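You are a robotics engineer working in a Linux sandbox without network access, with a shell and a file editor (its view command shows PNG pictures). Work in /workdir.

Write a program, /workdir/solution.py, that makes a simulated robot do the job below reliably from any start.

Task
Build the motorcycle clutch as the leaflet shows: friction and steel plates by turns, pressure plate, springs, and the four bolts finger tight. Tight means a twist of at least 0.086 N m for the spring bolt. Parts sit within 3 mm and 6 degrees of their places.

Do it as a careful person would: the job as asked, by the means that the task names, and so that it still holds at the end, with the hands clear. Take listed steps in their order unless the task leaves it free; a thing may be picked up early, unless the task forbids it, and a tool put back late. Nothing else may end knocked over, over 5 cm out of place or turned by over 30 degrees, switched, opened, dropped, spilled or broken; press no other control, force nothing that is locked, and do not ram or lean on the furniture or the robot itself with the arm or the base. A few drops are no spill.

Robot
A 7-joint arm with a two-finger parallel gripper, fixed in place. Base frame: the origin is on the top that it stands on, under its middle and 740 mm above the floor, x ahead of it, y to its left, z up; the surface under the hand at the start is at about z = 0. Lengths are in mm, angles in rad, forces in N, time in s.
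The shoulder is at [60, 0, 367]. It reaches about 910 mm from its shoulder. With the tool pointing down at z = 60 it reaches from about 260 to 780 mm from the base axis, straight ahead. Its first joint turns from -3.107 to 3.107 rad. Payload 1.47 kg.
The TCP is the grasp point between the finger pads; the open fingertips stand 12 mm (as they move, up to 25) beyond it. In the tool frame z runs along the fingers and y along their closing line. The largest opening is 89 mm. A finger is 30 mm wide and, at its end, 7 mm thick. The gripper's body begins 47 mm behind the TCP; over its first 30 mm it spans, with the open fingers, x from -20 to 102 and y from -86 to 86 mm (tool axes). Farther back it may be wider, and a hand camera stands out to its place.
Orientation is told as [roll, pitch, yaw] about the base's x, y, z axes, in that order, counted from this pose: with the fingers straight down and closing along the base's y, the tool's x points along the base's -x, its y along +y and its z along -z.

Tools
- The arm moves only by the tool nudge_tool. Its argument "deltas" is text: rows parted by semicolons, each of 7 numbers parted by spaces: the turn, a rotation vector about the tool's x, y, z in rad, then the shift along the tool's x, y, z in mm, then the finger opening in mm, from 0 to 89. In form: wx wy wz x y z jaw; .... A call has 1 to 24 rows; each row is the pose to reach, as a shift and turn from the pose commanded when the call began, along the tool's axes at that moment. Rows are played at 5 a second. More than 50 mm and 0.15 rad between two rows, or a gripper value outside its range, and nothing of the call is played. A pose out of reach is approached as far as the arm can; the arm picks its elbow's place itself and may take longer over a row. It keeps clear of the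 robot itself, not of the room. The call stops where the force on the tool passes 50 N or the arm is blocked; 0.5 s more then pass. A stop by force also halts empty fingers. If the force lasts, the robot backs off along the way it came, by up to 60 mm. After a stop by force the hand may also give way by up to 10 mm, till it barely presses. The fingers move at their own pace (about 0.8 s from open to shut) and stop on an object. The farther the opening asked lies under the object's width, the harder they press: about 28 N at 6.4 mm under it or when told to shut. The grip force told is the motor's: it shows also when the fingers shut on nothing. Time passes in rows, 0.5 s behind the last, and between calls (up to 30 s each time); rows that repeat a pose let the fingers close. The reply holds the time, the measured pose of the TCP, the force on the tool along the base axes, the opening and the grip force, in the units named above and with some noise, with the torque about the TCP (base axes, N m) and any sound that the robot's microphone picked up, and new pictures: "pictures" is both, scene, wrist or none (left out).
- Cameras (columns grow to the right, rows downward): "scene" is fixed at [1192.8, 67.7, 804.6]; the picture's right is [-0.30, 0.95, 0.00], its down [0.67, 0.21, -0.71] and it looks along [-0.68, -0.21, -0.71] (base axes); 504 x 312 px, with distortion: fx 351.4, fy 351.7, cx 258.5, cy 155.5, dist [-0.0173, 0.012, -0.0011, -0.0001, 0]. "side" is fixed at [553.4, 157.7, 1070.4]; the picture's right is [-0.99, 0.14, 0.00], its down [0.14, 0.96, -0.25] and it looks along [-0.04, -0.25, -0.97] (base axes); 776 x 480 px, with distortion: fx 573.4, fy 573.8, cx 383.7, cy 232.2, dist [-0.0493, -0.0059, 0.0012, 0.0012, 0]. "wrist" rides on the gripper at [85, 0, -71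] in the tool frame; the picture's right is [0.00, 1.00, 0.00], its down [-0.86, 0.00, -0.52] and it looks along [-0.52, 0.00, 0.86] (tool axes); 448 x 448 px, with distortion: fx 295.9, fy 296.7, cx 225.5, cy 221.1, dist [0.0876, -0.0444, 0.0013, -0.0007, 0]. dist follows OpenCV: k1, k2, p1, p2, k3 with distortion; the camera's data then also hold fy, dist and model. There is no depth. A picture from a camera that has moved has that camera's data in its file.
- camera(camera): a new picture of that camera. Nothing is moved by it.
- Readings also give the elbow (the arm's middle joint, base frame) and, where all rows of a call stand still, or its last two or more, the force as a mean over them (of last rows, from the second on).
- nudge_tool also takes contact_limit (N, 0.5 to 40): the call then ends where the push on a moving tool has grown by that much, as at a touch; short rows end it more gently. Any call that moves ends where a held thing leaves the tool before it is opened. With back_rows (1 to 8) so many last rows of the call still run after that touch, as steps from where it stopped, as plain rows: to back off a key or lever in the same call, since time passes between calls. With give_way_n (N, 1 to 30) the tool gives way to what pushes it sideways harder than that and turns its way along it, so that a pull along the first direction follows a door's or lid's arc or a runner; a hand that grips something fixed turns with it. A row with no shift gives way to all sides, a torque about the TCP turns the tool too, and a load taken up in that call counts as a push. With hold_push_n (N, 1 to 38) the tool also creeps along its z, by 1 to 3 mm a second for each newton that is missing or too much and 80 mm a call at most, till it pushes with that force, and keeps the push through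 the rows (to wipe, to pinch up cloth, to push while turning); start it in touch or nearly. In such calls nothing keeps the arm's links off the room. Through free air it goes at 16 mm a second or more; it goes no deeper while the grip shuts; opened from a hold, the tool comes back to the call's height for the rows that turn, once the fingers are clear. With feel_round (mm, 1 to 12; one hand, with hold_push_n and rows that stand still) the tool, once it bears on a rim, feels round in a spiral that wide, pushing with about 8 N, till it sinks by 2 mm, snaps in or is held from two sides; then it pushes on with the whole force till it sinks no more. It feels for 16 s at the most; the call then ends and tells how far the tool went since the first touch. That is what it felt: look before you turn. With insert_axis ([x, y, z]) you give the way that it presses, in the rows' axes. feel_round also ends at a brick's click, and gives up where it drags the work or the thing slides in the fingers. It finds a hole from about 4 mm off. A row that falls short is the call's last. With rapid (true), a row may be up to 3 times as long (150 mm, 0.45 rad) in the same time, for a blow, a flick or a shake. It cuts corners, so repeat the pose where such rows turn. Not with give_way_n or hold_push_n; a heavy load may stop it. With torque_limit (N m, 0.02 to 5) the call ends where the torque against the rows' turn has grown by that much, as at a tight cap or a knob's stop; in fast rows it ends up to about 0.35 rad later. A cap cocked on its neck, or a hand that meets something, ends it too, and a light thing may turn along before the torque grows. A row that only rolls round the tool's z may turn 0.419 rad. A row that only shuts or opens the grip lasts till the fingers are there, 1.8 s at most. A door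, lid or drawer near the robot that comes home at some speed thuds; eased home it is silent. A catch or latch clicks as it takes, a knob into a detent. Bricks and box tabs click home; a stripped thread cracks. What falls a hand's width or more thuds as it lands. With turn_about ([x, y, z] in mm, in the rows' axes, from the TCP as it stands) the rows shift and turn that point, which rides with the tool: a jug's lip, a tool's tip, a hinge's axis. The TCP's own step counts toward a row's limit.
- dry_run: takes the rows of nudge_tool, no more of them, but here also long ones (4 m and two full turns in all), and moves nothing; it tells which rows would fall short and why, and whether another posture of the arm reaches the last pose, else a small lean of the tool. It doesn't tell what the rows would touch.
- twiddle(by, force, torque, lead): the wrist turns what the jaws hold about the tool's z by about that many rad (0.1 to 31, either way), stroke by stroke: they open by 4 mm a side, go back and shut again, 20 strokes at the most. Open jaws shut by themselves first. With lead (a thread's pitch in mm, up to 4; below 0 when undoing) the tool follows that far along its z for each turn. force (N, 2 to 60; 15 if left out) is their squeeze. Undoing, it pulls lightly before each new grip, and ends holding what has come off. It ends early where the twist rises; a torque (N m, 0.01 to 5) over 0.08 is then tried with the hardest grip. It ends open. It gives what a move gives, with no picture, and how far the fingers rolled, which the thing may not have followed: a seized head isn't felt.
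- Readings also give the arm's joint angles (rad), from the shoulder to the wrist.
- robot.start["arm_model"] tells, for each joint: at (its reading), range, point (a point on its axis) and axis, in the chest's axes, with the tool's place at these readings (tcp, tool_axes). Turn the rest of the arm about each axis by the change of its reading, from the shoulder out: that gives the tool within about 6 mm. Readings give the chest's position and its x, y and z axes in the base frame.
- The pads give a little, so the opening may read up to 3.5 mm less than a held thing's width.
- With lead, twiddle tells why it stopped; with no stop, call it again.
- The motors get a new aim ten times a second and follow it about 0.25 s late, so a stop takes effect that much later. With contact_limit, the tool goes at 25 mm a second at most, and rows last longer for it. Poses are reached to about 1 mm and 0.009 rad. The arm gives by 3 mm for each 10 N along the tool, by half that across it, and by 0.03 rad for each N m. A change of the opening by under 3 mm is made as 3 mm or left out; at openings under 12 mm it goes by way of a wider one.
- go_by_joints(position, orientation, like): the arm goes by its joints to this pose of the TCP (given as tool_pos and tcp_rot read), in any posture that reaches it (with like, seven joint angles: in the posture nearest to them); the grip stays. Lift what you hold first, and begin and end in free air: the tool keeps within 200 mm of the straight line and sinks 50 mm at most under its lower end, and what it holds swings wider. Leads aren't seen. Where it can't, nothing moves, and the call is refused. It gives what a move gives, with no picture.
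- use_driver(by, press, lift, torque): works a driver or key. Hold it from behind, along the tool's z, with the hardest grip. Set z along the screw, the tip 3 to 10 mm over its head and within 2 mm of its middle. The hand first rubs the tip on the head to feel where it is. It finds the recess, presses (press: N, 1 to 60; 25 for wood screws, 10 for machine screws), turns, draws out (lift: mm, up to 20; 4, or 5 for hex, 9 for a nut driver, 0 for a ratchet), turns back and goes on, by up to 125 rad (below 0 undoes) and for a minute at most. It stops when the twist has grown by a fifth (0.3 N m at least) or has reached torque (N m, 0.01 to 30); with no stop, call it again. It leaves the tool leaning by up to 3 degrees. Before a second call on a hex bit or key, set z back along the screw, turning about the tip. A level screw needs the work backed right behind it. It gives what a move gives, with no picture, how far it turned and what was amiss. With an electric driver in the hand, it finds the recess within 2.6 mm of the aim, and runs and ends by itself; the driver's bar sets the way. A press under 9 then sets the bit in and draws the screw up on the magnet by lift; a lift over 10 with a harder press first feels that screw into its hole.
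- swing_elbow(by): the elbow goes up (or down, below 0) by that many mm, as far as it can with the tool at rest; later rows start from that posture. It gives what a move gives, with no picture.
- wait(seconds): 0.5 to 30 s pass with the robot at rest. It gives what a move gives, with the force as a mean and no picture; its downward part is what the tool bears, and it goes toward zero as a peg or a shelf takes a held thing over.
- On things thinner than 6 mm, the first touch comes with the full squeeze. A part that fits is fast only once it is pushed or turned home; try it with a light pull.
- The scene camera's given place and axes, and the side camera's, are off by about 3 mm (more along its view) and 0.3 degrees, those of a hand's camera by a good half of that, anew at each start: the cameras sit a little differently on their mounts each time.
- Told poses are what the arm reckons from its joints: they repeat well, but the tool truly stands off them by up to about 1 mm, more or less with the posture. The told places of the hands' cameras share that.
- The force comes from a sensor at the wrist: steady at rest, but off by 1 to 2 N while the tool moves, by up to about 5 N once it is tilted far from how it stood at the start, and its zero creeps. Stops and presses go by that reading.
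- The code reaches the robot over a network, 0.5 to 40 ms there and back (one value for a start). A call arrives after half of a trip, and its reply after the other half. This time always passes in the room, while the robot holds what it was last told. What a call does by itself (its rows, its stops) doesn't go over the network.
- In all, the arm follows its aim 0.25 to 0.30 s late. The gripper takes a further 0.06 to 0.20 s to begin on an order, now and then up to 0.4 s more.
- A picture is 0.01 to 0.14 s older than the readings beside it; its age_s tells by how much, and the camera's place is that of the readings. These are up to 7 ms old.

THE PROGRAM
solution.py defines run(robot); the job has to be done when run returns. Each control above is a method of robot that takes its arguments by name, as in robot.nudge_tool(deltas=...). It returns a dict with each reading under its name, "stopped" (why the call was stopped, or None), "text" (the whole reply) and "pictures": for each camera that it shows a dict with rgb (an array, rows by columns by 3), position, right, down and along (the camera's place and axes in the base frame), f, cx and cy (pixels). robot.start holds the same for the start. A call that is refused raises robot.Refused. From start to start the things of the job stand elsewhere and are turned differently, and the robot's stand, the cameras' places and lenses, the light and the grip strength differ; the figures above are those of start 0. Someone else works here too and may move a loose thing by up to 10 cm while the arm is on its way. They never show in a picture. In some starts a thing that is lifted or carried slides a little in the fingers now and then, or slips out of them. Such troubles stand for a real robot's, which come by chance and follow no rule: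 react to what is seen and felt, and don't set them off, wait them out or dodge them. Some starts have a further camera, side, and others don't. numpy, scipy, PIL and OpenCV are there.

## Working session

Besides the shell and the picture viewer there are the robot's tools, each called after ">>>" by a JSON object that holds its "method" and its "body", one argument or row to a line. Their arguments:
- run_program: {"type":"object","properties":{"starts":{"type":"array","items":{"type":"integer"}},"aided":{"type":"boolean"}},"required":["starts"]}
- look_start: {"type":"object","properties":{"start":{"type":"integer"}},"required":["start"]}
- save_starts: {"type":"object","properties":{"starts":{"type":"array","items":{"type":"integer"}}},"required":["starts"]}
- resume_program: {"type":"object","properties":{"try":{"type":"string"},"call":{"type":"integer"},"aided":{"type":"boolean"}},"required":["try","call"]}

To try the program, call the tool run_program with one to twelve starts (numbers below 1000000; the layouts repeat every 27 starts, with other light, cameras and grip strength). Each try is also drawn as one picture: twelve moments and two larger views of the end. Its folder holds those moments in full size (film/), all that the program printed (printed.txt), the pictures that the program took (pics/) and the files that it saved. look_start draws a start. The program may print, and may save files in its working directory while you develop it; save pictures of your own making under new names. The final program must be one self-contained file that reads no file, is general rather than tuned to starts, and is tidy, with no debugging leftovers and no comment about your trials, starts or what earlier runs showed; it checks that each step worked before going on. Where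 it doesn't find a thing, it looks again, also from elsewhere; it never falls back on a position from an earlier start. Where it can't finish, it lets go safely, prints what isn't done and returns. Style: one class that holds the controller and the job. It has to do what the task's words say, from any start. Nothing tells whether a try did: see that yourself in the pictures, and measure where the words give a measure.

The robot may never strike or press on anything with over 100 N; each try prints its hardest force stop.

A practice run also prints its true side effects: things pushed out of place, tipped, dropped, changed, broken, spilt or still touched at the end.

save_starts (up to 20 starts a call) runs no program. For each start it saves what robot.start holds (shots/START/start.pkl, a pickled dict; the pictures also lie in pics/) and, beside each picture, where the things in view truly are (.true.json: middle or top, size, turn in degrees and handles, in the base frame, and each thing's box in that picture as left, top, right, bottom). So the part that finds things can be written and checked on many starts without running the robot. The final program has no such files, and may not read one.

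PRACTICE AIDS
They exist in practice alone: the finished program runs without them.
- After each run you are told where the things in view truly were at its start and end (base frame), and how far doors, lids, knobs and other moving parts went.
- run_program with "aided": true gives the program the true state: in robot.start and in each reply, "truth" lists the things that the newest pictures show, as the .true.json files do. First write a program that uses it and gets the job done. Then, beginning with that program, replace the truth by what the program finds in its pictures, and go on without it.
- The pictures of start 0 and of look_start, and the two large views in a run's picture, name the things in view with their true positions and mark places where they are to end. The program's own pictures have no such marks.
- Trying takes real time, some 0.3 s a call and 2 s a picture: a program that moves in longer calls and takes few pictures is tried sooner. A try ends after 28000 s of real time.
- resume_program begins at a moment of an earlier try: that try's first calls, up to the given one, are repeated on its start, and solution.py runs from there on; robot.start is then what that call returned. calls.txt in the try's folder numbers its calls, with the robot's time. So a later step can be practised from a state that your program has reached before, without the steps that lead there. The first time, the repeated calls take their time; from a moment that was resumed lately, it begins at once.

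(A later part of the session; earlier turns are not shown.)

>>> {"method": "run_program", "body": {
  "starts": [143,154,155,156,157,158,159,160,161,162,163,170],
  "aided": true
}}

```text
start 143: the program ran to its end; ended at 1604 s after 743 calls; force stops 0; side effects: none; picture: runs/045_start143/film.png
truly, at the start (base frame, mm): friction plate middle [355.0, -7.0, 18.0], turned 0.0 degrees; steel plate middle [749.0, -11.0, 17.0], turned 2.0 degrees; friction plate middle [355.0, 153.0, 18.0], turned 0.0 degrees; steel plate middle [726.0, 159.0, 17.0], turned 3.0 degrees; friction plate middle [200.0, -7.0, 18.0], turned 0.0 degrees; steel plate middle [880.0, -7.0, 17.0], turned 0.0 degrees; friction plate middle [200.0, 153.0, 18.0], turned 0.0 degrees; pressure plate middle [881.0, 134.0, 18.0], turned 0.0 degrees; clutch spring middle [481.0, 31.0, 11.0], turned 149.0 degrees; clutch spring middle [502.0, -13.0, 17.0], turned -4.0 degrees; clutch spring middle [529.0, 48.0, 11.0], turned -116.0 degrees; clutch spring middle [603.0, 43.0, 11.0], turned 75.0 degrees; spring bolt middle [394.0, -105.0, 11.0], turned -117.0 degrees; spring bolt middle [515.0, -59.0, 14.0], turned 0.0 degrees; spring bolt middle [565.0, -59.0, 14.0], turned 0.0 degrees; spring bolt middle [660.0, -98.0, 11.0], turned -14.0 degrees
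truly, at the end (base frame, mm): friction plate middle [540.0, 132.0, 51.0], turned -90.0 degrees; steel plate middle [540.0, 133.0, 53.0], turned 91.0 degrees; friction plate middle [539.0, 133.0, 55.0], turned -90.0 degrees; steel plate middle [541.0, 133.0, 58.0], turned -90.0 degrees; friction plate middle [540.0, 134.0, 65.0], turned -90.0 degrees; steel plate middle [540.0, 132.0, 62.0], turned 90.0 degrees; friction plate middle [540.0, 132.0, 60.0], turned -90.0 degrees; pressure plate middle [540.0, 133.0, 78.0], turned 0.0 degrees; clutch spring middle [558.0, 152.0, 86.0], turned 164.0 degrees; clutch spring middle [521.0, 114.0, 86.0], turned 14.0 degrees; clutch spring middle [559.0, 113.0, 86.0], turned -27.0 degrees; clutch spring middle [521.0, 152.0, 86.0], turned 105.0 degrees; spring bolt middle [559.0, 114.0, 97.0], turned -77.0 degrees; spring bolt middle [521.0, 152.0, 97.0], turned 113.0 degrees; spring bolt middle [559.0, 152.0, 97.0], turned 84.0 degrees; spring bolt middle [521.0, 114.0, 97.0], turned 26.0 degrees
The clutch is built.
fitted 16 real 1518

start 154: the program ran to its end; ended at 1585 s after 750 calls; force stops 0; side effects: none; picture: runs/045_start154/film.png
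truly, at the start (base frame, mm): friction plate middle [709.0, -204.0, 18.0], turned 135.0 degrees; steel plate middle [432.0, 71.0, 17.0], turned 139.0 degrees; friction plate middle [595.0, -317.0, 18.0], turned 135.0 degrees; steel plate middle [334.0, -55.0, 17.0], turned 135.0 degrees; friction plate middle [818.0, -313.0, 18.0], turned 135.0 degrees; steel plate middle [337.0, 168.0, 17.0], turned 135.0 degrees; friction plate middle [705.0, -426.0, 18.0], turned 135.0 degrees; pressure plate middle [243.0, 62.0, 18.0], turned 139.0 degrees; clutch spring middle [588.0, -190.0, 11.0], turned -11.0 degrees; clutch spring middle [548.0, -101.0, 11.0], turned -16.0 degrees; clutch spring middle [546.0, -43.0, 17.0], turned 148.0 degrees; clutch spring middle [433.0, -88.0, 11.0], turned 141.0 degrees; spring bolt middle [685.0, -62.0, 11.0], turned 95.0 degrees; spring bolt middle [632.0, -54.0, 14.0], turned 135.0 degrees; spring bolt middle [597.0, -18.0, 14.0], turned 135.0 degrees; spring bolt middle [561.0, 17.0, 14.0], turned 135.0 degrees
truly, at the end (base frame, mm): friction plate middle [478.0, -172.0, 51.0], turned 45.0 degrees; steel plate middle [479.0, -172.0, 53.0], turned 45.0 degrees; friction plate middle [479.0, -172.0, 55.0], turned 45.0 degrees; steel plate middle [478.0, -172.0, 58.0], turned 45.0 degrees; friction plate middle [478.0, -172.0, 65.0], turned 90.0 degrees; steel plate middle [478.0, -172.0, 62.0], turned 44.0 degrees; friction plate middle [479.0, -171.0, 60.0], turned 45.0 degrees; pressure plate middle [479.0, -172.0, 78.0], turned 135.0 degrees; clutch spring middle [506.0, -172.0, 86.0], turned -1.0 degrees; clutch spring middle [479.0, -144.0, 86.0], turned -63.0 degrees; clutch spring middle [479.0, -199.0, 86.0],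 turned 133.0 degrees; clutch spring middle [452.0, -172.0, 86.0], turned 7.0 degrees; spring bolt middle [506.0, -172.0, 97.0], turned 105.0 degrees; spring bolt middle [479.0, -199.0, 97.0], turned -170.0 degrees; spring bolt middle [452.0, -172.0, 97.0], turned -149.0 degrees; spring bolt middle [479.0, -145.0, 97.0], turned -161.0 degrees
Setback: the friction plate slipped out of the fingers.
The clutch is built.
fitted 16 real 1464

start 155: the program ran to its end; ended at 1609 s after 742 calls; force stops 0; side effects: none; picture: runs/045_start155/film.png
truly, at the start (base frame, mm): friction plate middle [708.0, -133.0, 18.0], turned 135.0 degrees; steel plate middle [438.0, 137.0, 17.0], turned 137.0 degrees; friction plate middle [595.0, -246.0, 18.0], turned 135.0 degrees; steel plate middle [316.0, 33.0, 17.0], turned 129.0 degrees; friction plate middle [818.0, -243.0, 18.0], turned 135.0 degrees; steel plate middle [342.0, 232.0, 17.0], turned 135.0 degrees; friction plate middle [705.0, -356.0, 18.0], turned 135.0 degrees; pressure plate middle [228.0, 133.0, 18.0], turned 134.0 degrees; clutch spring middle [615.0, -37.0, 17.0], turned 128.0 degrees; clutch spring middle [589.0, -64.0, 11.0], turned 160.0 degrees; clutch spring middle [546.0, 17.0, 17.0], turned 131.0 degrees; clutch spring middle [502.0, 57.0, 17.0], turned 144.0 degrees; spring bolt middle [713.0, -6.0, 9.0], turned -49.0 degrees; spring bolt middle [600.0, 4.0, 17.0], turned -113.0 degrees; spring bolt middle [610.0, 83.0, 11.0], turned 71.0 degrees; spring bolt middle [510.0, 190.0, 11.0], turned -26.0 degrees
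truly, at the end (base frame, mm): friction plate middle [478.0, -101.0, 51.0], turned 45.0 degrees; steel plate middle [479.0, -102.0, 53.0], turned 45.0 degrees; friction plate middle [479.0, -102.0, 55.0], turned 45.0 degrees; steel plate middle [479.0, -101.0, 58.0], turned 44.0 degrees; friction plate middle [478.0, -101.0, 65.0], turned 45.0 degrees; steel plate middle [479.0, -101.0, 62.0], turned 46.0 degrees; friction plate middle [479.0, -101.0, 60.0], turned 45.0 degrees; pressure plate middle [479.0, -101.0, 78.0], turned 44.0 degrees; clutch spring middle [452.0, -101.0, 86.0], turned 128.0 degrees; clutch spring middle [479.0, -129.0, 86.0], turned 146.0 degrees; clutch spring middle [479.0, -74.0, 86.0], turned 119.0 degrees; clutch spring middle [505.0, -102.0, 86.0], turned 144.0 degrees; spring bolt middle [479.0, -74.0, 97.0], turned -160.0 degrees; spring bolt middle [452.0, -101.0, 97.0], turned -8.0 degrees; spring bolt middle [479.0, -128.0, 97.0], turned 143.0 degrees; spring bolt middle [506.0, -101.0, 97.0], turned -17.0 degrees
Setback: the bolt has to be taken anew.
The clutch is built.
fitted 16 real 1606

start 156: the program ran to its end; ended at 1571 s after 735 calls; force stops 0; side effects: none; picture: runs/045_start156/film.png
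truly, at the start (base frame, mm): friction plate middle [695.0, 257.0, 18.0], turned 180.0 degrees; steel plate middle [315.0, 261.0, 17.0], turned 177.0 degrees; friction plate middle [695.0, 97.0, 18.0], turned 180.0 degrees; steel plate middle [317.0, 98.0, 17.0], turned -176.0 degrees; friction plate middle [850.0, 257.0, 18.0], turned 180.0 degrees; steel plate middle [170.0, 257.0, 17.0], turned 180.0 degrees; friction plate middle [850.0, 97.0, 18.0], turned 180.0 degrees; pressure plate middle [184.0, 121.0, 18.0], turned 179.0 degrees; clutch spring middle [607.0, 213.0, 11.0], turned 75.0 degrees; clutch spring middle [558.0, 257.0, 17.0], turned -173.0 degrees; clutch spring middle [512.0, 225.0, 11.0], turned -94.0 degrees; clutch spring middle [445.0, 250.0, 17.0], turned -172.0 degrees; spring bolt middle [585.0, 309.0, 14.0], turned 180.0 degrees; spring bolt middle [535.0, 309.0, 14.0], turned 180.0 degrees; spring bolt middle [510.0, 346.0, 11.0], turned 112.0 degrees; spring bolt middle [423.0, 351.0, 11.0], turned 127.0 degrees
truly, at the end (base frame, mm): friction plate middle [511.0, 117.0, 51.0], turned 90.0 degrees; steel plate middle [511.0, 116.0, 53.0], turned 90.0 degrees; friction plate middle [510.0, 116.0, 55.0], turned 90.0 degrees; steel plate middle [510.0, 116.0, 58.0], turned 90.0 degrees; friction plate middle [510.0, 117.0, 65.0], turned 90.0 degrees; steel plate middle [510.0, 116.0, 62.0], turned 90.0 degrees; friction plate middle [510.0, 117.0, 60.0], turned 90.0 degrees; pressure plate middle [510.0, 117.0, 78.0], turned -180.0 degrees; clutch spring middle [491.0, 97.0, 86.0], turned 76.0 degrees; clutch spring middle [529.0, 97.0, 86.0], turned -166.0 degrees; clutch spring middle [491.0, 136.0, 86.0], turned -135.0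 degrees; clutch spring middle [529.0, 136.0, 86.0], turned -162.0 degrees; spring bolt middle [491.0, 98.0, 97.0], turned -145.0 degrees; spring bolt middle [529.0, 98.0, 97.0], turned -162.0 degrees; spring bolt middle [491.0, 136.0, 97.0], turned 81.0 degrees; spring bolt middle [529.0, 136.0, 97.0], turned 54.0 degrees
Setback: the spring has moved.
The clutch is built.
fitted 16 real 1487

start 157: the program ran to its end; ended at 1735 s after 831 calls; force stops 0; side effects: none; picture: runs/045_start157/film.png
truly, at the start (base frame, mm): friction plate middle [695.0, 157.0, 18.0], turned 180.0 degrees; steel plate middle [320.0, 160.0, 17.0], turned 175.0 degrees; friction plate middle [695.0, -3.0, 18.0], turned 180.0 degrees; steel plate middle [325.0, -3.0, 17.0], turned 180.0 degrees; friction plate middle [850.0, 157.0, 18.0], turned 180.0 degrees; steel plate middle [170.0, 157.0, 17.0], turned 180.0 degrees; friction plate middle [850.0, -3.0, 18.0], turned 180.0 degrees; pressure plate middle [192.0, 5.0, 18.0], turned -177.0 degrees; clutch spring middle [586.0, 142.0, 17.0], turned 7.0 degrees; clutch spring middle [538.0, 116.0, 8.0], turned 4.0 degrees; clutch spring middle [464.0, 107.0, 8.0], turned 4.0 degrees; clutch spring middle [413.0, 110.0, 11.0], turned -65.0 degrees; spring bolt middle [662.0, 248.0, 11.0], turned 61.0 degrees; spring bolt middle [520.0, 249.0, 9.0], turned -92.0 degrees; spring bolt middle [485.0, 209.0, 14.0], turned 180.0 degrees; spring bolt middle [416.0, 255.0, 11.0], turned 119.0 degrees
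truly, at the end (base frame, mm): friction plate middle [510.0, 17.0, 51.0], turned 90.0 degrees; steel plate middle [510.0, 18.0, 53.0], turned 90.0 degrees; friction plate middle [510.0, 17.0, 55.0], turned 90.0 degrees; steel plate middle [510.0, 17.0, 58.0], turned 90.0 degrees; friction plate middle [510.0, 16.0, 65.0], turned 90.0 degrees; steel plate middle [510.0, 17.0, 62.0], turned 91.0 degrees; friction plate middle [510.0, 16.0, 60.0], turned -90.0 degrees; pressure plate middle [510.0, 17.0, 78.0], turned -90.0 degrees; clutch spring middle [528.0, 36.0, 86.0], turned -43.0 degrees; clutch spring middle [530.0, -2.0, 86.0], turned 123.0 degrees; clutch spring middle [491.0, -2.0, 86.0], turned -56.0 degrees; clutch spring middle [491.0, 36.0, 86.0], turned -102.0 degrees; spring bolt middle [529.0, 36.0, 97.0], turned 43.0 degrees; spring bolt middle [491.0, -2.0, 97.0], turned 125.0 degrees; spring bolt middle [529.0, -2.0, 97.0], turned -150.0 degrees; spring bolt middle [491.0, 36.0, 97.0], turned 154.0 degrees
The clutch is built.
fitted 16 real 1761

start 158: the program ran to its end; ended at 1859 s after 900 calls; force stops 0; side effects: none; picture: runs/045_start158/film.png
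truly, at the start (base frame, mm): friction plate middle [695.0, 257.0, 18.0], turned 180.0 degrees; steel plate middle [310.0, 264.0, 17.0], turned -179.0 degrees; friction plate middle [695.0, 97.0, 18.0], turned 180.0 degrees; steel plate middle [325.0, 97.0, 17.0], turned 180.0 degrees; friction plate middle [850.0, 257.0, 18.0], turned 180.0 degrees; steel plate middle [173.0, 240.0, 17.0], turned 178.0 degrees; friction plate middle [850.0, 97.0, 18.0], turned 180.0 degrees; pressure plate middle [193.0, 90.0, 18.0], turned -177.0 degrees; clutch spring middle [603.0, 247.0, 17.0], turned -138.0 degrees; clutch spring middle [540.0, 240.0, 17.0], turned 116.0 degrees; clutch spring middle [464.0, 201.0, 11.0], turned -72.0 degrees; clutch spring middle [449.0, 260.0, 17.0], turned -171.0 degrees; spring bolt middle [585.0, 309.0, 14.0], turned 180.0 degrees; spring bolt middle [572.0, 354.0, 11.0], turned -42.0 degrees; spring bolt middle [454.0, 347.0, 11.0], turned 131.0 degrees; spring bolt middle [412.0, 350.0, 9.0], turned -82.0 degrees
truly, at the end (base frame, mm): friction plate middle [510.0, 116.0, 51.0], turned 90.0 degrees; steel plate middle [510.0, 117.0, 53.0], turned 90.0 degrees; friction plate middle [510.0, 117.0, 55.0], turned 0.0 degrees; steel plate middle [510.0, 117.0, 58.0], turned 89.0 degrees; friction plate middle [510.0, 117.0, 65.0], turned 90.0 degrees; steel plate middle [510.0, 118.0, 62.0], turned -180.0 degrees; friction plate middle [510.0, 118.0, 60.0], turned 90.0 degrees; pressure plate middle [510.0, 117.0, 78.0], turned -180.0 degrees; clutch spring middle [529.0, 98.0, 86.0], turned -47.0 degrees; clutch spring middle [491.0, 98.0, 86.0], turned -107.0 degrees; clutch spring middle [491.0, 136.0, 86.0], turned -161.0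 degrees; clutch spring middle [529.0, 136.0, 86.0], turned -113.0 degrees; spring bolt middle [491.0, 136.0, 97.0], turned -144.0 degrees; spring bolt middle [529.0, 98.0, 97.0], turned -23.0 degrees; spring bolt middle [529.0, 136.0, 97.0], turned 43.0 degrees; spring bolt middle [491.0, 98.0, 97.0], turned 81.0 degrees
Setback: the friction plate slipped out of the fingers.
Setback: the friction plate slipped out of the fingers.
Setback: the friction plate is not in its seat.
Setback: the friction plate slipped out of the fingers.
Setback: the friction plate is not in its seat.
Setback: the spring slipped out of the fingers.
Setback: the spring slipped out of the fingers.
Setback: a move fell short: stopped in row 2: the force on t
The clutch is built.
fitted 16 real 1765

start 159: the program ran to its end; ended at 1554 s after 714 calls; force stops 0; side effects: none; picture: runs/045_start159/film.png
truly, at the start (base frame, mm): friction plate middle [709.0, -204.0, 18.0], turned 135.0 degrees; steel plate middle [447.0, 58.0, 17.0], turned 135.0 degrees; friction plate middle [595.0, -317.0, 18.0], turned 135.0 degrees; steel plate middle [334.0, -55.0, 17.0], turned 135.0 degrees; friction plate middle [818.0, -313.0, 18.0], turned 135.0 degrees; steel plate middle [354.0, 160.0, 17.0], turned 138.0 degrees; friction plate middle [705.0, -426.0, 18.0], turned 135.0 degrees; pressure plate middle [237.0, 46.0, 18.0], turned 129.0 degrees; clutch spring middle [582.0, -129.0, 11.0], turned -115.0 degrees; clutch spring middle [535.0, -100.0, 11.0], turned -60.0 degrees; clutch spring middle [514.0, -69.0, 11.0], turned 120.0 degrees; clutch spring middle [503.0, -11.0, 17.0], turned -71.0 degrees; spring bolt middle [668.0, -89.0, 14.0], turned 135.0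 degrees; spring bolt middle [651.0, -18.0, 11.0], turned 146.0 degrees; spring bolt middle [626.0, 14.0, 11.0], turned 86.0 degrees; spring bolt middle [532.0, 102.0, 11.0], turned -19.0 degrees
truly, at the end (base frame, mm): friction plate middle [478.0, -171.0, 51.0], turned 45.0 degrees; steel plate middle [478.0, -171.0, 53.0], turned 45.0 degrees; friction plate middle [478.0, -172.0, 55.0], turned 45.0 degrees; steel plate middle [478.0, -172.0, 58.0], turned 46.0 degrees; friction plate middle [479.0, -172.0, 65.0], turned 45.0 degrees; steel plate middle [479.0, -171.0, 62.0], turned 45.0 degrees; friction plate middle [479.0, -171.0, 60.0], turned 45.0 degrees; pressure plate middle [479.0, -172.0, 78.0], turned 45.0 degrees; clutch spring middle [505.0, -171.0, 86.0], turned -134.0 degrees; clutch spring middle [478.0, -145.0, 86.0], turned -123.0 degrees; clutch spring middle [451.0, -171.0, 86.0], turned 73.0 degrees; clutch spring middle [479.0, -199.0, 86.0], turned -103.0 degrees; spring bolt middle [452.0, -172.0, 97.0], turned -129.0 degrees; spring bolt middle [479.0, -145.0, 97.0], turned 129.0 degrees; spring bolt middle [479.0, -199.0, 97.0], turned 127.0 degrees; spring bolt middle [506.0, -172.0, 97.0], turned -44.0 degrees
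The clutch is built.
fitted 16 real 1468

start 160: the program ran to its end; ended at 1675 s after 795 calls; force stops 0; side effects: none; picture: runs/045_start160/film.png
truly, at the start (base frame, mm): friction plate middle [695.0, 157.0, 18.0], turned -180.0 degrees; steel plate middle [325.0, 157.0, 17.0], turned -180.0 degrees; friction plate middle [695.0, -3.0, 18.0], turned -180.0 degrees; steel plate middle [327.0, 4.0, 17.0], turned 179.0 degrees; friction plate middle [850.0, 157.0, 18.0], turned -180.0 degrees; steel plate middle [175.0, 158.0, 17.0], turned 176.0 degrees; friction plate middle [850.0, -3.0, 18.0], turned -180.0 degrees; pressure plate middle [185.0, 17.0, 18.0], turned 172.0 degrees; clutch spring middle [607.0, 125.0, 11.0], turned -55.0 degrees; clutch spring middle [525.0, 104.0, 11.0], turned -16.0 degrees; clutch spring middle [550.0, 149.0, 17.0], turned 177.0 degrees; clutch spring middle [448.0, 104.0, 11.0], turned 55.0 degrees; spring bolt middle [585.0, 209.0, 14.0], turned -180.0 degrees; spring bolt middle [535.0, 247.0, 11.0], turned -139.0 degrees; spring bolt middle [443.0, 240.0, 11.0], turned 45.0 degrees; spring bolt middle [397.0, 254.0, 11.0], turned -119.0 degrees
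truly, at the end (base frame, mm): friction plate middle [509.0, 17.0, 51.0], turned 90.0 degrees; steel plate middle [510.0, 17.0, 53.0], turned 91.0 degrees; friction plate middle [511.0, 17.0, 55.0], turned -90.0 degrees; steel plate middle [511.0, 17.0, 58.0], turned 179.0 degrees; friction plate middle [510.0, 17.0, 65.0], turned 90.0 degrees; steel plate middle [511.0, 16.0, 62.0], turned 90.0 degrees; friction plate middle [509.0, 17.0, 60.0], turned 90.0 degrees; pressure plate middle [510.0, 17.0, 78.0], turned -179.0 degrees; clutch spring middle [529.0, -2.0, 86.0], turned -73.0 degrees; clutch spring middle [529.0, 36.0, 86.0], turned -94.0 degrees; clutch spring middle [491.0, 36.0, 86.0], turned 153.0 degrees; clutch spring middle [491.0, -3.0, 86.0], turned -37.0 degrees; spring bolt middle [491.0, -2.0, 97.0], turned -134.0 degrees; spring bolt middle [529.0, 36.0, 97.0], turned -152.0 degrees; spring bolt middle [491.0, 36.0, 97.0], turned -6.0 degrees; spring bolt middle [529.0, -2.0, 97.0], turned -111.0 degrees
Setback: the steel plate slipped out of the fingers.
Setback: the friction plate slipped out of the fingers.
Setback: the fingers missed the pressure plate.
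The clutch is built.
fitted 16 real 1607

start 161: the program ran to its end; ended at 1534 s after 713 calls; force stops 0; side effects: none; picture: runs/045_start161/film.png
truly, at the start (base frame, mm): friction plate middle [682.0, 257.0, 18.0], turned -177.0 degrees; steel plate middle [319.0, 254.0, 17.0], turned -175.0 degrees; friction plate middle [695.0, 97.0, 18.0], turned 180.0 degrees; steel plate middle [315.0, 103.0, 17.0], turned -179.0 degrees; friction plate middle [850.0, 257.0, 18.0], turned 180.0 degrees; steel plate middle [170.0, 257.0, 17.0], turned 180.0 degrees; friction plate middle [850.0, 97.0, 18.0], turned 180.0 degrees; pressure plate middle [176.0, 111.0, 18.0], turned 173.0 degrees; clutch spring middle [585.0, 261.0, 17.0], turned 180.0 degrees; clutch spring middle [545.0, 213.0, 8.0], turned -173.0 degrees; clutch spring middle [476.0, 275.0, 17.0], turned -158.0 degrees; clutch spring middle [435.0, 244.0, 17.0], turned 31.0 degrees; spring bolt middle [585.0, 309.0, 14.0], turned 180.0 degrees; spring bolt middle [535.0, 309.0, 14.0], turned 180.0 degrees; spring bolt middle [512.0, 357.0, 11.0], turned 67.0 degrees; spring bolt middle [403.0, 326.0, 11.0], turned -8.0 degrees
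truly, at the end (base frame, mm): friction plate middle [510.0, 116.0, 51.0], turned 90.0 degrees; steel plate middle [510.0, 116.0, 53.0], turned 90.0 degrees; friction plate middle [510.0, 116.0, 55.0], turned 90.0 degrees; steel plate middle [510.0, 117.0, 58.0], turned 91.0 degrees; friction plate middle [510.0, 117.0, 65.0], turned 90.0 degrees; steel plate middle [510.0, 116.0, 62.0], turned 90.0 degrees; friction plate middle [510.0, 117.0, 60.0], turned 90.0 degrees; pressure plate middle [510.0, 117.0, 78.0], turned 180.0 degrees; clutch spring middle [530.0, 98.0, 86.0], turned 158.0 degrees; clutch spring middle [491.0, 98.0, 86.0], turned 149.0 degrees; clutch spring middle [491.0, 135.0, 86.0], turned 116.0 degrees; clutch spring middle [529.0, 136.0, 86.0], turned -27.0 degrees; spring bolt middle [491.0, 98.0, 97.0], turned -103.0 degrees; spring bolt middle [529.0, 98.0, 97.0], turned -148.0 degrees; spring bolt middle [491.0, 136.0, 97.0], turned 95.0 degrees; spring bolt middle [529.0, 136.0, 97.0], turned 5.0 degrees
The clutch is built.
fitted 16 real 1472

start 162: the program ran to its end; ended at 1906 s after 869 calls; force stops 0; side effects: none; picture: runs/045_start162/film.png
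truly, at the start (base frame, mm): friction plate middle [709.0, -204.0, 18.0], turned 135.0 degrees; steel plate middle [432.0, 67.0, 17.0], turned 133.0 degrees; friction plate middle [595.0, -317.0, 18.0], turned 135.0 degrees; steel plate middle [324.0, -55.0, 17.0], turned 134.0 degrees; friction plate middle [818.0, -313.0, 18.0], turned 135.0 degrees; steel plate middle [338.0, 164.0, 17.0], turned 139.0 degrees; friction plate middle [705.0, -426.0, 18.0], turned 135.0 degrees; pressure plate middle [231.0, 50.0, 18.0], turned 141.0 degrees; clutch spring middle [618.0, -111.0, 17.0], turned -125.0 degrees; clutch spring middle [573.0, -119.0, 11.0], turned 70.0 degrees; clutch spring middle [517.0, -75.0, 8.0], turned 135.0 degrees; clutch spring middle [575.0, -45.0, 17.0], turned -104.0 degrees; spring bolt middle [668.0, -89.0, 14.0], turned 135.0 degrees; spring bolt middle [632.0, -54.0, 14.0], turned 135.0 degrees; spring bolt middle [649.0, -7.0, 11.0], turned 27.0 degrees; spring bolt middle [578.0, 43.0, 11.0], turned -160.0 degrees
truly, at the end (base frame, mm): friction plate middle [479.0, -171.0, 51.0], turned 45.0 degrees; steel plate middle [478.0, -172.0, 53.0], turned 46.0 degrees; friction plate middle [478.0, -172.0, 55.0], turned 45.0 degrees; steel plate middle [479.0, -172.0, 58.0], turned 135.0 degrees; friction plate middle [479.0, -172.0, 65.0], turned 45.0 degrees; steel plate middle [478.0, -172.0, 62.0], turned 45.0 degrees; friction plate middle [479.0, -171.0, 60.0], turned 45.0 degrees; pressure plate middle [479.0, -172.0, 78.0], turned 44.0 degrees; clutch spring middle [479.0, -145.0, 86.0], turned -114.0 degrees; clutch spring middle [479.0, -199.0, 86.0], turned 43.0 degrees; clutch spring middle [452.0, -172.0, 86.0],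 turned 37.0 degrees; clutch spring middle [505.0, -172.0, 86.0], turned -131.0 degrees; spring bolt middle [506.0, -172.0, 97.0], turned 87.0 degrees; spring bolt middle [452.0, -172.0, 97.0], turned -146.0 degrees; spring bolt middle [479.0, -199.0, 97.0], turned 64.0 degrees; spring bolt middle [479.0, -145.0, 97.0], turned -171.0 degrees
Setback: the bolt slipped out of the fingers.
Setback: there is no place to look from.
Setback: the bolt has to be taken anew.
Setback: the bolt has moved.
The clutch is built.
fitted 16 real 1852

start 163: the program ran to its end; ended at 1615 s after 753 calls; force stops 0; side effects: none; picture: runs/045_start163/film.png
truly, at the start (base frame, mm): friction plate middle [246.0, -256.0, 18.0], turned -45.0 degrees; steel plate middle [508.0, -517.0, 17.0], turned -45.0 degrees; friction plate middle [359.0, -143.0, 18.0], turned -45.0 degrees; steel plate middle [610.0, -423.0, 17.0], turned -45.0 degrees; friction plate middle [137.0, -146.0, 18.0], turned -45.0 degrees; steel plate middle [611.0, -623.0, 17.0], turned -47.0 degrees; friction plate middle [250.0, -33.0, 18.0], turned -45.0 degrees; pressure plate middle [707.0, -524.0, 18.0], turned -38.0 degrees; clutch spring middle [370.0, -304.0, 11.0], turned 145.0 degrees; clutch spring middle [332.0, -347.0, 17.0], turned -61.0 degrees; clutch spring middle [469.0, -408.0, 11.0], turned -74.0 degrees; clutch spring middle [401.0, -445.0, 17.0], turned 82.0 degrees; spring bolt middle [287.0, -370.0, 14.0], turned -45.0 degrees; spring bolt middle [285.0, -426.0, 9.0], turned -133.0 degrees; spring bolt middle [328.0, -474.0, 11.0], turned -97.0 degrees; spring bolt middle [390.0, -515.0, 11.0], turned 161.0 degrees
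truly, at the end (base frame, mm): friction plate middle [476.0, -288.0, 55.0], turned 45.0 degrees; steel plate middle [476.0, -288.0, 53.0], turned 45.0 degrees; friction plate middle [476.0, -288.0, 51.0], turned -135.0 degrees; steel plate middle [475.0, -288.0, 58.0], turned -45.0 degrees; friction plate middle [476.0, -288.0, 65.0], turned -45.0 degrees; steel plate middle [476.0, -287.0, 62.0], turned 180.0 degrees; friction plate middle [476.0, -287.0, 60.0], turned -135.0 degrees; pressure plate middle [476.0, -287.0, 78.0], turned -45.0 degrees; clutch spring middle [449.0, -287.0, 86.0], turned -103.0 degrees; clutch spring middle [476.0, -314.0, 86.0], turned -46.0 degrees; clutch spring middle [476.0, -261.0, 86.0], turned -64.0 degrees; clutch spring middle [502.0, -288.0, 86.0], turned 111.0 degrees; spring bolt middle [503.0, -288.0, 97.0], turned 54.0 degrees; spring bolt middle [476.0, -261.0, 97.0], turned 117.0 degrees; spring bolt middle [476.0, -315.0, 97.0], turned -43.0 degrees; spring bolt middle [449.0, -288.0, 97.0], turned -61.0 degrees
Setback: the steel plate slipped out of the fingers.
Setback: the friction plate slipped out of the fingers.
The clutch is built.
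fitted 16 real 1531

start 170: the program ran to its end; ended at 1548 s after 725 calls; force stops 0; side effects: none; picture: runs/045_start170/film.png
truly, at the start (base frame, mm): friction plate middle [355.0, -7.0, 18.0], turned 0.0 degrees; steel plate middle [749.0, -11.0, 17.0], turned 2.0 degrees; friction plate middle [355.0, 153.0, 18.0], turned 0.0 degrees; steel plate middle [726.0, 159.0, 17.0], turned 3.0 degrees; friction plate middle [200.0, -7.0, 18.0], turned 0.0 degrees; steel plate middle [880.0, -7.0, 17.0], turned 0.0 degrees; friction plate middle [200.0, 153.0, 18.0], turned 0.0 degrees; pressure plate middle [881.0, 134.0, 18.0], turned 0.0 degrees; clutch spring middle [481.0, 31.0, 11.0], turned 149.0 degrees; clutch spring middle [502.0, -13.0, 17.0], turned -4.0 degrees; clutch spring middle [529.0, 48.0, 11.0], turned -116.0 degrees; clutch spring middle [603.0, 43.0, 11.0], turned 75.0 degrees; spring bolt middle [394.0, -105.0, 11.0], turned -117.0 degrees; spring bolt middle [515.0, -59.0, 14.0], turned 0.0 degrees; spring bolt middle [565.0, -59.0, 14.0], turned 0.0 degrees; spring bolt middle [660.0, -98.0, 11.0], turned -14.0 degrees
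truly, at the end (base frame, mm): friction plate middle [540.0, 133.0, 51.0], turned -90.0 degrees; steel plate middle [539.0, 133.0, 53.0], turned 89.0 degrees; friction plate middle [540.0, 133.0, 55.0], turned -89.0 degrees; steel plate middle [541.0, 134.0, 58.0], turned -90.0 degrees; friction plate middle [540.0, 133.0, 65.0], turned -90.0 degrees; steel plate middle [540.0, 132.0, 62.0], turned 90.0 degrees; friction plate middle [540.0, 133.0, 60.0], turned -90.0 degrees; pressure plate middle [540.0, 133.0, 78.0], turned 0.0 degrees; clutch spring middle [558.0, 152.0, 86.0], turned 171.0 degrees; clutch spring middle [521.0, 113.0, 86.0], turned 14.0 degrees; clutch spring middle [559.0, 114.0, 86.0], turned -34.0 degrees; clutch spring middle [520.0, 152.0, 86.0], turned 102.0 degrees; spring bolt middle [559.0, 114.0, 97.0], turned -69.0 degrees; spring bolt middle [521.0, 152.0, 97.0], turned 109.0 degrees; spring bolt middle [559.0, 152.0, 97.0], turned 80.0 degrees; spring bolt middle [521.0, 114.0, 97.0], turned 31.0 degrees
Setback: the pressure plate has moved.
The clutch is built.
fitted 16 real 1469
```

```bash
cd /workdir; cp -r src dev/src_045; cat dev/mockA.txt dev/mockB.txt | grep -c "stand"; cat dev/mockA.txt dev/mockB.txt | grep -c FAILED; cat dev/mockA.txt dev/mockB.txt | grep -B1 "^     " | grep -v '^--' | cut -c1-170 | head -90; pgrep -f mock.py
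```

```text
80
3
27 stand [ 503. -100.] FAILED 6 254s 
     4 there is no way to take the friction plate [fetch] <339.5 -20.0 18.3|y0 t0.1> 
     6 there is no way to take the friction plate [fetch] <339.5 -20.0 18.3|y0 t0.1>
31 stand [ 460. -167.] FAILED 6 197s 
     4 there is no way to take the friction plate [fetch] <339.0 -19.3 18.4|y0 t0.2> 
     6 there is no way to take the friction plate [fetch] <339.0 -19.3 18.4|y0 t0.2>
33 stand [-510.  -67.] OK 16 65s 
     12 the bolt has to be taken anew [place] <97.6 232.8 10.1|y83 t70.6>
44 stand [ 407. -269.] OK 16 115s 
     12 the bolt has to be taken anew [place] <-97.6 232.8 10.1|y-263 t70.6>
1007 stand [-510. -117.] OK 16 188s 
     13 the bolt has to be taken anew [place] <185.2 61.4 15.9|y-104 t69.3>
1017 stand [-540.   83.] OK 16 152s 
     13 the bolt has to be taken anew [place] <-185.2 61.4 15.9|y-193 t69.3> 
     15 there is no free way [place>travel>swing] <-185.0 60.0 15.3|y-223 t68.8> 
     15 the bolt has to be taken anew [place] <-185.0 60.0 15.3|y-223 t68.8>
1018 stand [-540.   83.] FAILED 7 29s 
     7 there is no free way [fetch>find>inspect>look_at>travel>swing] <-331.6 -17.3 15.6|y6 t0.0>
1020 stand [518. -83.] OK 16 90s 
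     12 the bolt has to be taken anew [place] <-97.6 232.8 10.1|y-263 t70.6>
```

```bash
cd /workdir; dev/lg 045_start162 200 | grep -v measure_held | awk '/bolt slipped/{f=1} f' | head -48; echo; dev/lg 045_start160 200 | grep -B7 -A6 "PRINT Setback: the fingers missed"; echo;  dev/lg 045_start158 200 | grep -B7 -A6 "PRINT Setback: a move fell"
```

```text
 529   916  place RAISED Setback('the bolt slipped out of the fingers')
 529   916  PRINT Setback: the bolt slipped out of the fingers.
 529   916  ===== bolt 13
 539   931  inspect bol<649.1 -6.0 11.0|y-212 t0.8>q0.41  
 539   931  plan_grasp {cost=0.03 least=4 depth=7.00 width=14 opening=20 pose=<648.9 -5.7 40.1|y-182 t0.8> touch=False total=0.09}  
 551   950  pick  [12.00 bol<-0.1 -0.0 28.9|y30 t0.6>q0.00 [ 0.   0.8 -0.   1.7 -0.   0.6  0. ]] 
 552   950    plan_release {cost=0.12 step=step seat=<-19.1 19.1 97.0|y-15 t0.0> pose=<478.9 -198.5 125.5|y-210 t0.5> above=10.60 rise=6.50 over=<478.9 -198.5 158.1|y-210 t0.5> total=0.12}  
 561   961      * nudge_tool stopped in row 6: the force on the tool changed by as much a [478.9, -198.6, 132.3] F [0.5, -0.3, 0.5] w 12.0 
 561   961    feel_in  <478.9 -198.6 132.3|y-210 t0.7> 
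 564   965  place  [<479.5 -198.3 164.5|y-210 t0.7> 0 [-0.4  0.2 -0.   2.3 -0.   0.6  0.1]] 
 567   969  sight_fitted bol<478.8 -198.1 102.6|y-240 t0.5>q0.33 v125 
 573  1026    * twiddle  [478.5, -198.5, 129.3] F [0.3, -0.5, 0.4] w 19.2 {'fingers rolled': 13.003, 'strokes': 6}
 575  1076    * twiddle  [478.5, -198.6, 127.4] F [0.3, -0.6, -0.3] w 19.2 {'fingers rolled': 13.003, 'strokes': 6}
 577  1123    * twiddle the twist at the wrist rose to the torque asked for [478.3, -198.0, 125.6] F [0.6, -0.7, -0.1] w 19.2 {'fingers rolled': 9.791, 'strokes': 6}
 595  1141  tighten  [0.00 -0.05 0.10 0.13 0.18] 
 599  1146  sight_fitted bol<479.5 -197.9 98.7|y-236 t1.4>q0.38 v127 
 599  1146  ===== bolt 14
 606  1157  inspect bol<577.9 43.8 10.9|y19 t0.7>q0.36  (5s)
 606  1157  plan_grasp {cost=3.76 least=4 depth=5.80 width=14 opening=20 pose=<580.1 46.8 40.8|y-131 t11.3> touch=False total=3.82}  
 620  1182  pick  [12.00 bol<2.3 0.0 29.2|y-151 t11.6>q0.00 [ 0.2  0.7 -0.   1.9 -0.2  0.7 -0.6]] 
 621  1182    plan_release {cost=0.09 step=step seat=<19.1 -19.1 97.0|y-180 t0.0> pose=<482.4 -145.0 125.8|y-195 t11.6> above=10.60 rise=6.50 over=<482.4 -145.0 158.4|y-195 t11.6> total=0.09}  
 629  1192      * nudge_tool stopped in row 6: the force on the tool changed by as much a [482.6, -145.3, 132.4] F [0.5, -0.8, 0.4] w 12.0 
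 629  1192    feel_in  <482.6 -145.3 132.4|y-195 t11.4> 
 632  1196  place  [<484.3 -145.8 164.4|y-195 t11.4> 0 [-0.3  0.3 -0.   2.1 -0.   0.9 -0. ]] 
 635  1200  sight_fitted bol<478.4 -143.8 101.7|y-226 t1.1>q0.43 v135 
 641  1257    * twiddle  [478.1, -144.6, 128.0] F [0.3, -0.7, 0.3] w 19.2 {'fingers rolled': 13.003, 'strokes': 6}
 643  1307    * twiddle  [478.7, -144.8, 126.8] F [0.4, -0.9, 0.1] w 19.2 {'fingers rolled': 13.003, 'strokes': 6}
 645  1354    * twiddle the twist at the wrist rose to the torque asked for [478.4, -144.8, 124.8] F [0.5, -0.6, 0.0] w 19.2 {'fingers rolled': 9.896, 'strokes': 6}
 657  1368  tighten  [0.01 -0.07 0.01 0.15 0.19] 
 661  1373  sight_fitted bol<478.6 -144.2 96.9|y-231 t1.5>q0.39 v137 
 661  1373  ===== bolt 15
 669  1384  inspect   
 679  1400  inspect   
 704  1446  search_for  [bol<931.5 -303.7 5.1|y-153 t59.7>q0.27] (17s)
 704  1446  inspect RAISED Setback('there is no place to look from')
 704  1446  PRINT Setback: there is no place to look from.
 704  1446  ===== bolt 15
 735  1522  search_for  [bol<931.5 -303.7 5.1|y-153 t59.7>q-9.00 bol<631.4 -94.1 15.8|y-40 t69.8>q0.40] (29s)
 743  1539  inspect bol<631.3 -94.4 15.3|y-40 t69.6>q0.43  
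 743  1539  plan_grasp   
 743  1539  plan_grasp   (3s)
 743  1539  plan_grasp {cost=6.50 least=1.50 depth=5.00 width=19 opening=25 pose=<629.6 -98.1 34.7|y-218 t11.5> touch=True total=15.25}  (4s)
 753  1561    * nudge_tool stopped in row 4: the force on the tool changed by as much a [628.6, -99.4, 40.2] F [0.4, -0.1, 0.1] w 25.3 
 755  1564  pick  [18.10 bol<-1.0 -0.1 25.5|y-179 t69.8>q0.00 [-0.3  0.7  0.1  1.8  0.3  0.5  0.2]] 
 756  1564    plan_release   
 756  1564    plan_release   
 756  1564      plan_grasp {cost=11.86 least=1.50 depth=1.50 width=19 opening=25 pose=<404.3 4.7 36.2|y-4 t52.8> touch=True total=24.20}  
 756  1564      plan_grasp {cost=12.08 least=1.50 depth=1.50 width=19 opening=25 pose=<408.3 4.0 33.2|y16 t64.1> touch=True total=21.39}  

 295   437    measure_held fri<509.8 16.7 104.1|y-90 t0.0>q0.63 [fri<-0.2 52.1 26.9|y-90 t9.4>q0.63 21.10 v74 true-est [ 0.2 -0.7 -1.1] tilt 0] 
 304   446  place  [<509.3 74.9 134.6|y-180 t9.4> 0 [ 0.3  0.3 -0.1  2.3 -0.2  0.6  0.4]] 
 308   452  sight_fitted fri<509.8 16.8 65.4|y-0 t0.0>q0.65 v75 
 308   452  ===== pressure plate 7
 310   457  inspect pre<184.9 16.7 16.6|y-8 t0.8>q0.68  
 310   457  plan_grasp {cost=6.25 least=-1 depth=0.00 width=22 opening=28 pose=<192.9 16.1 47.2|y-188 t34.0> touch=False total=9.82}  
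 326   479  pick RAISED Setback('the fingers missed the pressure plate')
 326   479  PRINT Setback: the fingers missed the pressure plate.
 326   479  ===== pressure plate 7
 332   490  inspect   
 336   497  search_for  [pre<185.1 62.1 15.5|y-7 t0.3>q0.68] (5s)
 338   506  inspect pre<184.9 61.6 16.0|y-7 t0.3>q0.72  
 338   506  plan_grasp {cost=5.06 least=-1 depth=0.00 width=22 opening=28 pose=<190.7 60.8 46.6|y-187 t25.5> touch=False total=7.35}  
 354   529  pick  [20.90 pre<7.5 -0.0 30.1|y-180 t25.7>q0.00 [0.3 0.1 0.  3.  0.4 0.5 0.1]] 

 617   955    * nudge_tool stopped in row 7: the force on the tool changed by as much a [411.7, 353.3, 29.4] F [-0.1, 0.1, 0.7] w 24.8 
 619   958  pick  [18.90 bol<7.8 -0.0 18.1|y-180 t72.9>q0.00 [ 1.   0.9 -0.1  1.6 -0.4  1.1 -0.5]] 
 620   958    measure_held bol<412.2 349.9 26.5|y-263 t72.5>q0.38 [bol<7.5 -0.2 17.8|y-180 t73.0>q0.38 18.90 v148 true-est [-0.2  0.1 -1.5] tilt 110] 
 620   958    plan_release {cost=6.06 step=step seat=<-19.1 -19.1 97.0|y0 t0.0> pose=<471.5 97.3 95.4|y-181 t73.0> above=10.60 rise=6.50 over=<471.5 97.3 128.0|y-181 t73.0> total=16.14}  
 625   967    measure_held bol<490.5 97.0 130.2|y0 t0.3>q0.33 [bol<7.6 0.5 17.9|y-180 t73.1>q0.33 18.90 v149 true-est [-0.5  0.   0.8] tilt 5] 
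 626   968    * nudge_tool stopped in row 2: the force on the tool changed by as much a [471.4, 97.9, 118.7] F [0.1, -0.1, 0.8] w 18.9 
 626   968  place RAISED Setback("a move fell short: stopped in row 2: the force on the tool changed by as much as was asked; the commanded pose now lies on the row's line, as far along as the tool go
 626   968  PRINT Setback: a move fell short: stopped in row 2: the force on the tool changed by as much as was asked; the commanded pose now lies on the row's line, as far along as the tool got.
 627   969    measure_held bol<490.5 96.9 121.0|y0 t0.1>q0.31 [bol<7.6 0.3 17.9|y-180 t73.2>q0.31 18.90 v150 true-est [-0.5  0.1  0. ] tilt 5] 
 627   969    plan_release {cost=6.09 step=step seat=<-19.1 -19.1 97.0|y0 t0.0> pose=<471.4 97.9 95.3|y-181 t73.2> above=10.60 rise=6.50 over=<471.4 97.9 127.9|y-181 t73.2> total=15.87}  
 631   973    measure_held bol<490.4 96.7 130.8|y-0 t0.1>q0.34 [bol<7.7 0.3 18.0|y-180 t73.2>q0.34 18.90 v151 true-est [-0.4  0.3  0.2] tilt 5] 
 633   975    measure_held bol<490.2 97.6 112.1|y0 t0.3>q0.32 [bol<7.7 0.2 17.9|y-180 t73.4>q0.32 18.90 v152 true-est [-0.2  0.4  0.9] tilt 5] 
 635   977      * nudge_tool stopped in row 5: the force on the tool changed by as much a [471.6, 97.6, 104.6] F [0.2, -0.4, 0.4] w 18.9 
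 640   982      * nudge_tool stopped in row 4: the force on the tool changed by as much a [469.9, 98.6, 105.5] F [0.1, 0.1, 1.2] w 18.9 
```

```bash
cd /workdir; ls; wc -l src/*.py; cat dev/mk; cat dev/tail.py | head -80
```

```text
__pycache__
dev
pics
runs
shots
solution.py
src
start0
v
  302 src/a_geometry.py
  234 src/b_vision.py
  164 src/c_detect.py
   86 src/d_plan.py
  823 src/e_job.py
 1609 total
#!/bin/sh
cd /workdir; cat src/*.py dev/tail.py > solution.py; python3 -m py_compile solution.py


# ---- development logging
import pickle as _pk, time as _t, traceback as _tb, os as _os, sys as _sys
np.set_printoptions(precision=1, suppress=True, linewidth=200)
_C = open('c.txt', 'w', buffering=1); _L = open('log.txt', 'w', buffering=1); _S = Record(n=0, calls=0, t0=_t.time(), t=0, truth=None, depth=0)
def log(*a): print('%4d %5.0f' % (_S.calls, _S.t), '  ' * _S.depth, *a, file=_L)
def _f(x):
    if isinstance(x, np.ndarray) and x.shape == (4, 4):
        return '<%.1f %.1f %.1f|y%.0f t%.1f>' % (*x[:3, 3], np.degrees(heading(x[:3, 1])) - 90, np.degrees(tilt(x)))
    if isinstance(x, Record):
        if hasattr(x, 'kind') and hasattr(x, 'seat'): return 'step'
        if hasattr(x, 'kind'): return '%s%sq%.2f' % (x.kind.name[:3], _f(x.pose), x.quality)
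        if hasattr(x, 'told'): return 'v%d' % x.n
        if hasattr(x, 'name'): return x.name
        return '{' + ' '.join('%s=%s' % (k, _f(v)) for k, v in vars(x).items()) + '}'
    if isinstance(x, (list, tuple)): return '[' + ' '.join(map(_f, x)) + ']'
    if isinstance(x, float): return '%.2f' % x
    return str(x)
class _Robot:
    def __init__(s, r): s.r = r; s.start = r.start; s.Refused = r.Refused
    def __getattr__(s, name):
        def call(**kw):
            _S.calls += 1
            try: d = getattr(s.r, name)(**kw)
            except Exception as e: log('REFUSED', name, e); raise
            _S.t = d.get('t', _S.t); _S.truth = d.get('truth', _S.truth); _S.last = d
            _print(_S.calls, _sys._getframe(3).f_code.co_name, _sys._getframe(4).f_code.co_name, name, (kw.get('deltas') or '').split(';')[-1], {k: v for k, v in kw.items() if k not in ('deltas', 'like', 'orientation')}, '->', d.get('tool_pos'), d.get('tcp_rot'), 'F', d.get('contact_force'), 'w', d.get('gripper_width'), d.get('stopped'), file=_C)
            if d.get('stopped') or name == 'twiddle' or 'sound' in d.get('text', '') or 'heard' in d.get('text', ''):
                log('*', name, (d.get('stopped') or '')[:60], d.get('tool_pos'), 'F', d.get('contact_force'), 'w', d.get('gripper_width'), {k: v for k, v in d.items() if k not in _KEYS and not k.startswith('stop')} or '')
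            if name == 'go_by_joints' and abs(np.array(d['joint angles']) - kw['like']).max() > .3: log('POSTURE', np.round(kw['like'], 2).tolist(), d['joint angles'])
            return d
        return call
_KEYS = ['t', 'tool_pos', 'tcp_rot', 'contact_force', 'torque', 'gripper_width', 'grip_force', 'joint angles', 'elbow', 'chest position', 'chest axes', 'stopped', 'text', 'pictures', 'truth', 'mean force', "joints allow a turn about the tool's z of"]
def _wrap(name, after=None):
    f = getattr(ClutchBuilder, name)
    def g(self, *a, **k):
        t = _t.process_time(); _S.depth += 1
        try: r = f(self, *a, **k)
        except Exception as e:
            _S.depth -= 1; log(name, 'RAISED', repr(e)); raise
        _S.depth -= 1
        if name == 'plan_release' and _sys._getframe(1).f_code.co_name == 'surcharge': return r
        log(name, '' if r is None else 'step' if name == 'place' else _f(r), _f(after(self)) if after else '', '(%.0fs)' % (_t.process_time() - t) if _t.process_time() - t > 3 else '')
        return r
    setattr(ClutchBuilder, name, g)
_look = ClutchBuilder.look
def _look2(self):
    v = _look(self); _S.n += 1; v.n = _S.n
    _pk.dump(dict(pic=_S.last['pictures']['wrist'], hand=self.hand, jaw=self.width, mount=self.mount, white=self.white, truth=_S.last.get('truth'), by=_sys._getframe(1).f_code.co_name,
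                  call=_S.calls, things=[(t.kind.name, t.pose.copy()) for t in self.things()], held=self.held and (self.held.kind.name, self.held.pose.copy())), open('v%03d.pkl' % _S.n, 'wb'))
    return v
ClutchBuilder.look = _look2
def _err(self):
    if not _S.truth or not self.held: return ''
    p = (self.hand @ self.held.pose)[:3, 3]; T = _S.truth['things'] if isinstance(_S.truth, dict) else _S.truth
    t = min(T, key=lambda t: norm(t['centre'] - p)); return 'true-est %s tilt %s' % (t['centre'] - p, t['tilt'])
for _n, _a in dict(locate_leaflet=lambda s: offset(s.bench.pose, s.leaflet.pose)[[0, 1, 5]] * [1, 1, 57.3], locate_basket=lambda s: [s.basket, s.bench], calibrate_camera=lambda s: [s.basket, s.mount * [1, 1, 1, 1e3, 1e3, 1e3]], survey=lambda s: s.loose,
                   inspect=None, search_for=lambda s: [t for t in s.loose if t.kind is s.todo[0].kind], coax=lambda s: s.hand, plan_grasp=None, plan_release=None, pick=lambda s: [s.width, s.held, s.angles], measure_held=lambda s: [s.held, s.width, 'v%d' % _S.n, _err(s)],
                   place=lambda s: [s.hand, getattr(s, 'short', 0), s.angles], tighten=lambda s: _S.tw, sight_fitted=lambda s: 'v%d' % _S.n, feel_in=lambda s: s.hand, set_down=lambda s: s.hand,  draw_in=lambda s: s.hand).items():
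    if hasattr(ClutchBuilder, _n): _wrap(_n, _a)
_fit = ClutchBuilder.advance
def _fit2(self):
    if self.ready and not self.held and not self.pending: log('=====', self.todo[0].kind.name, len(self.fitted))
    _pk.dump({k: v for k, v in vars(self).items() if k not in ('robot',)}, open('state%d.pkl' % _S.calls, 'wb'))
    return _fit(self)
ClutchBuilder.advance = _fit2
_roll = ClutchBuilder.roll
def _roll2(self, a):
    r = _roll(self, a); _S.tw = getattr(_S, 'tw', []) + [r['torque'][2]] if abs(a - .18) < .01 else []; return r
ClutchBuilder.roll = _roll2
_print = print
def print(*a, **k):
    if 'file' not in k: log('PRINT', *a); a = [str(x)[:60] for x in a]
    _print(*a, **k)
def run(robot):
    b = ClutchBuilder(_Robot(robot))
    try:
        if _os.path.exists('/workdir/dev/hook.py'): globals()['b'] = b; exec(open('/workdir/dev/hook.py').read(), globals())
        else: b.build()
```

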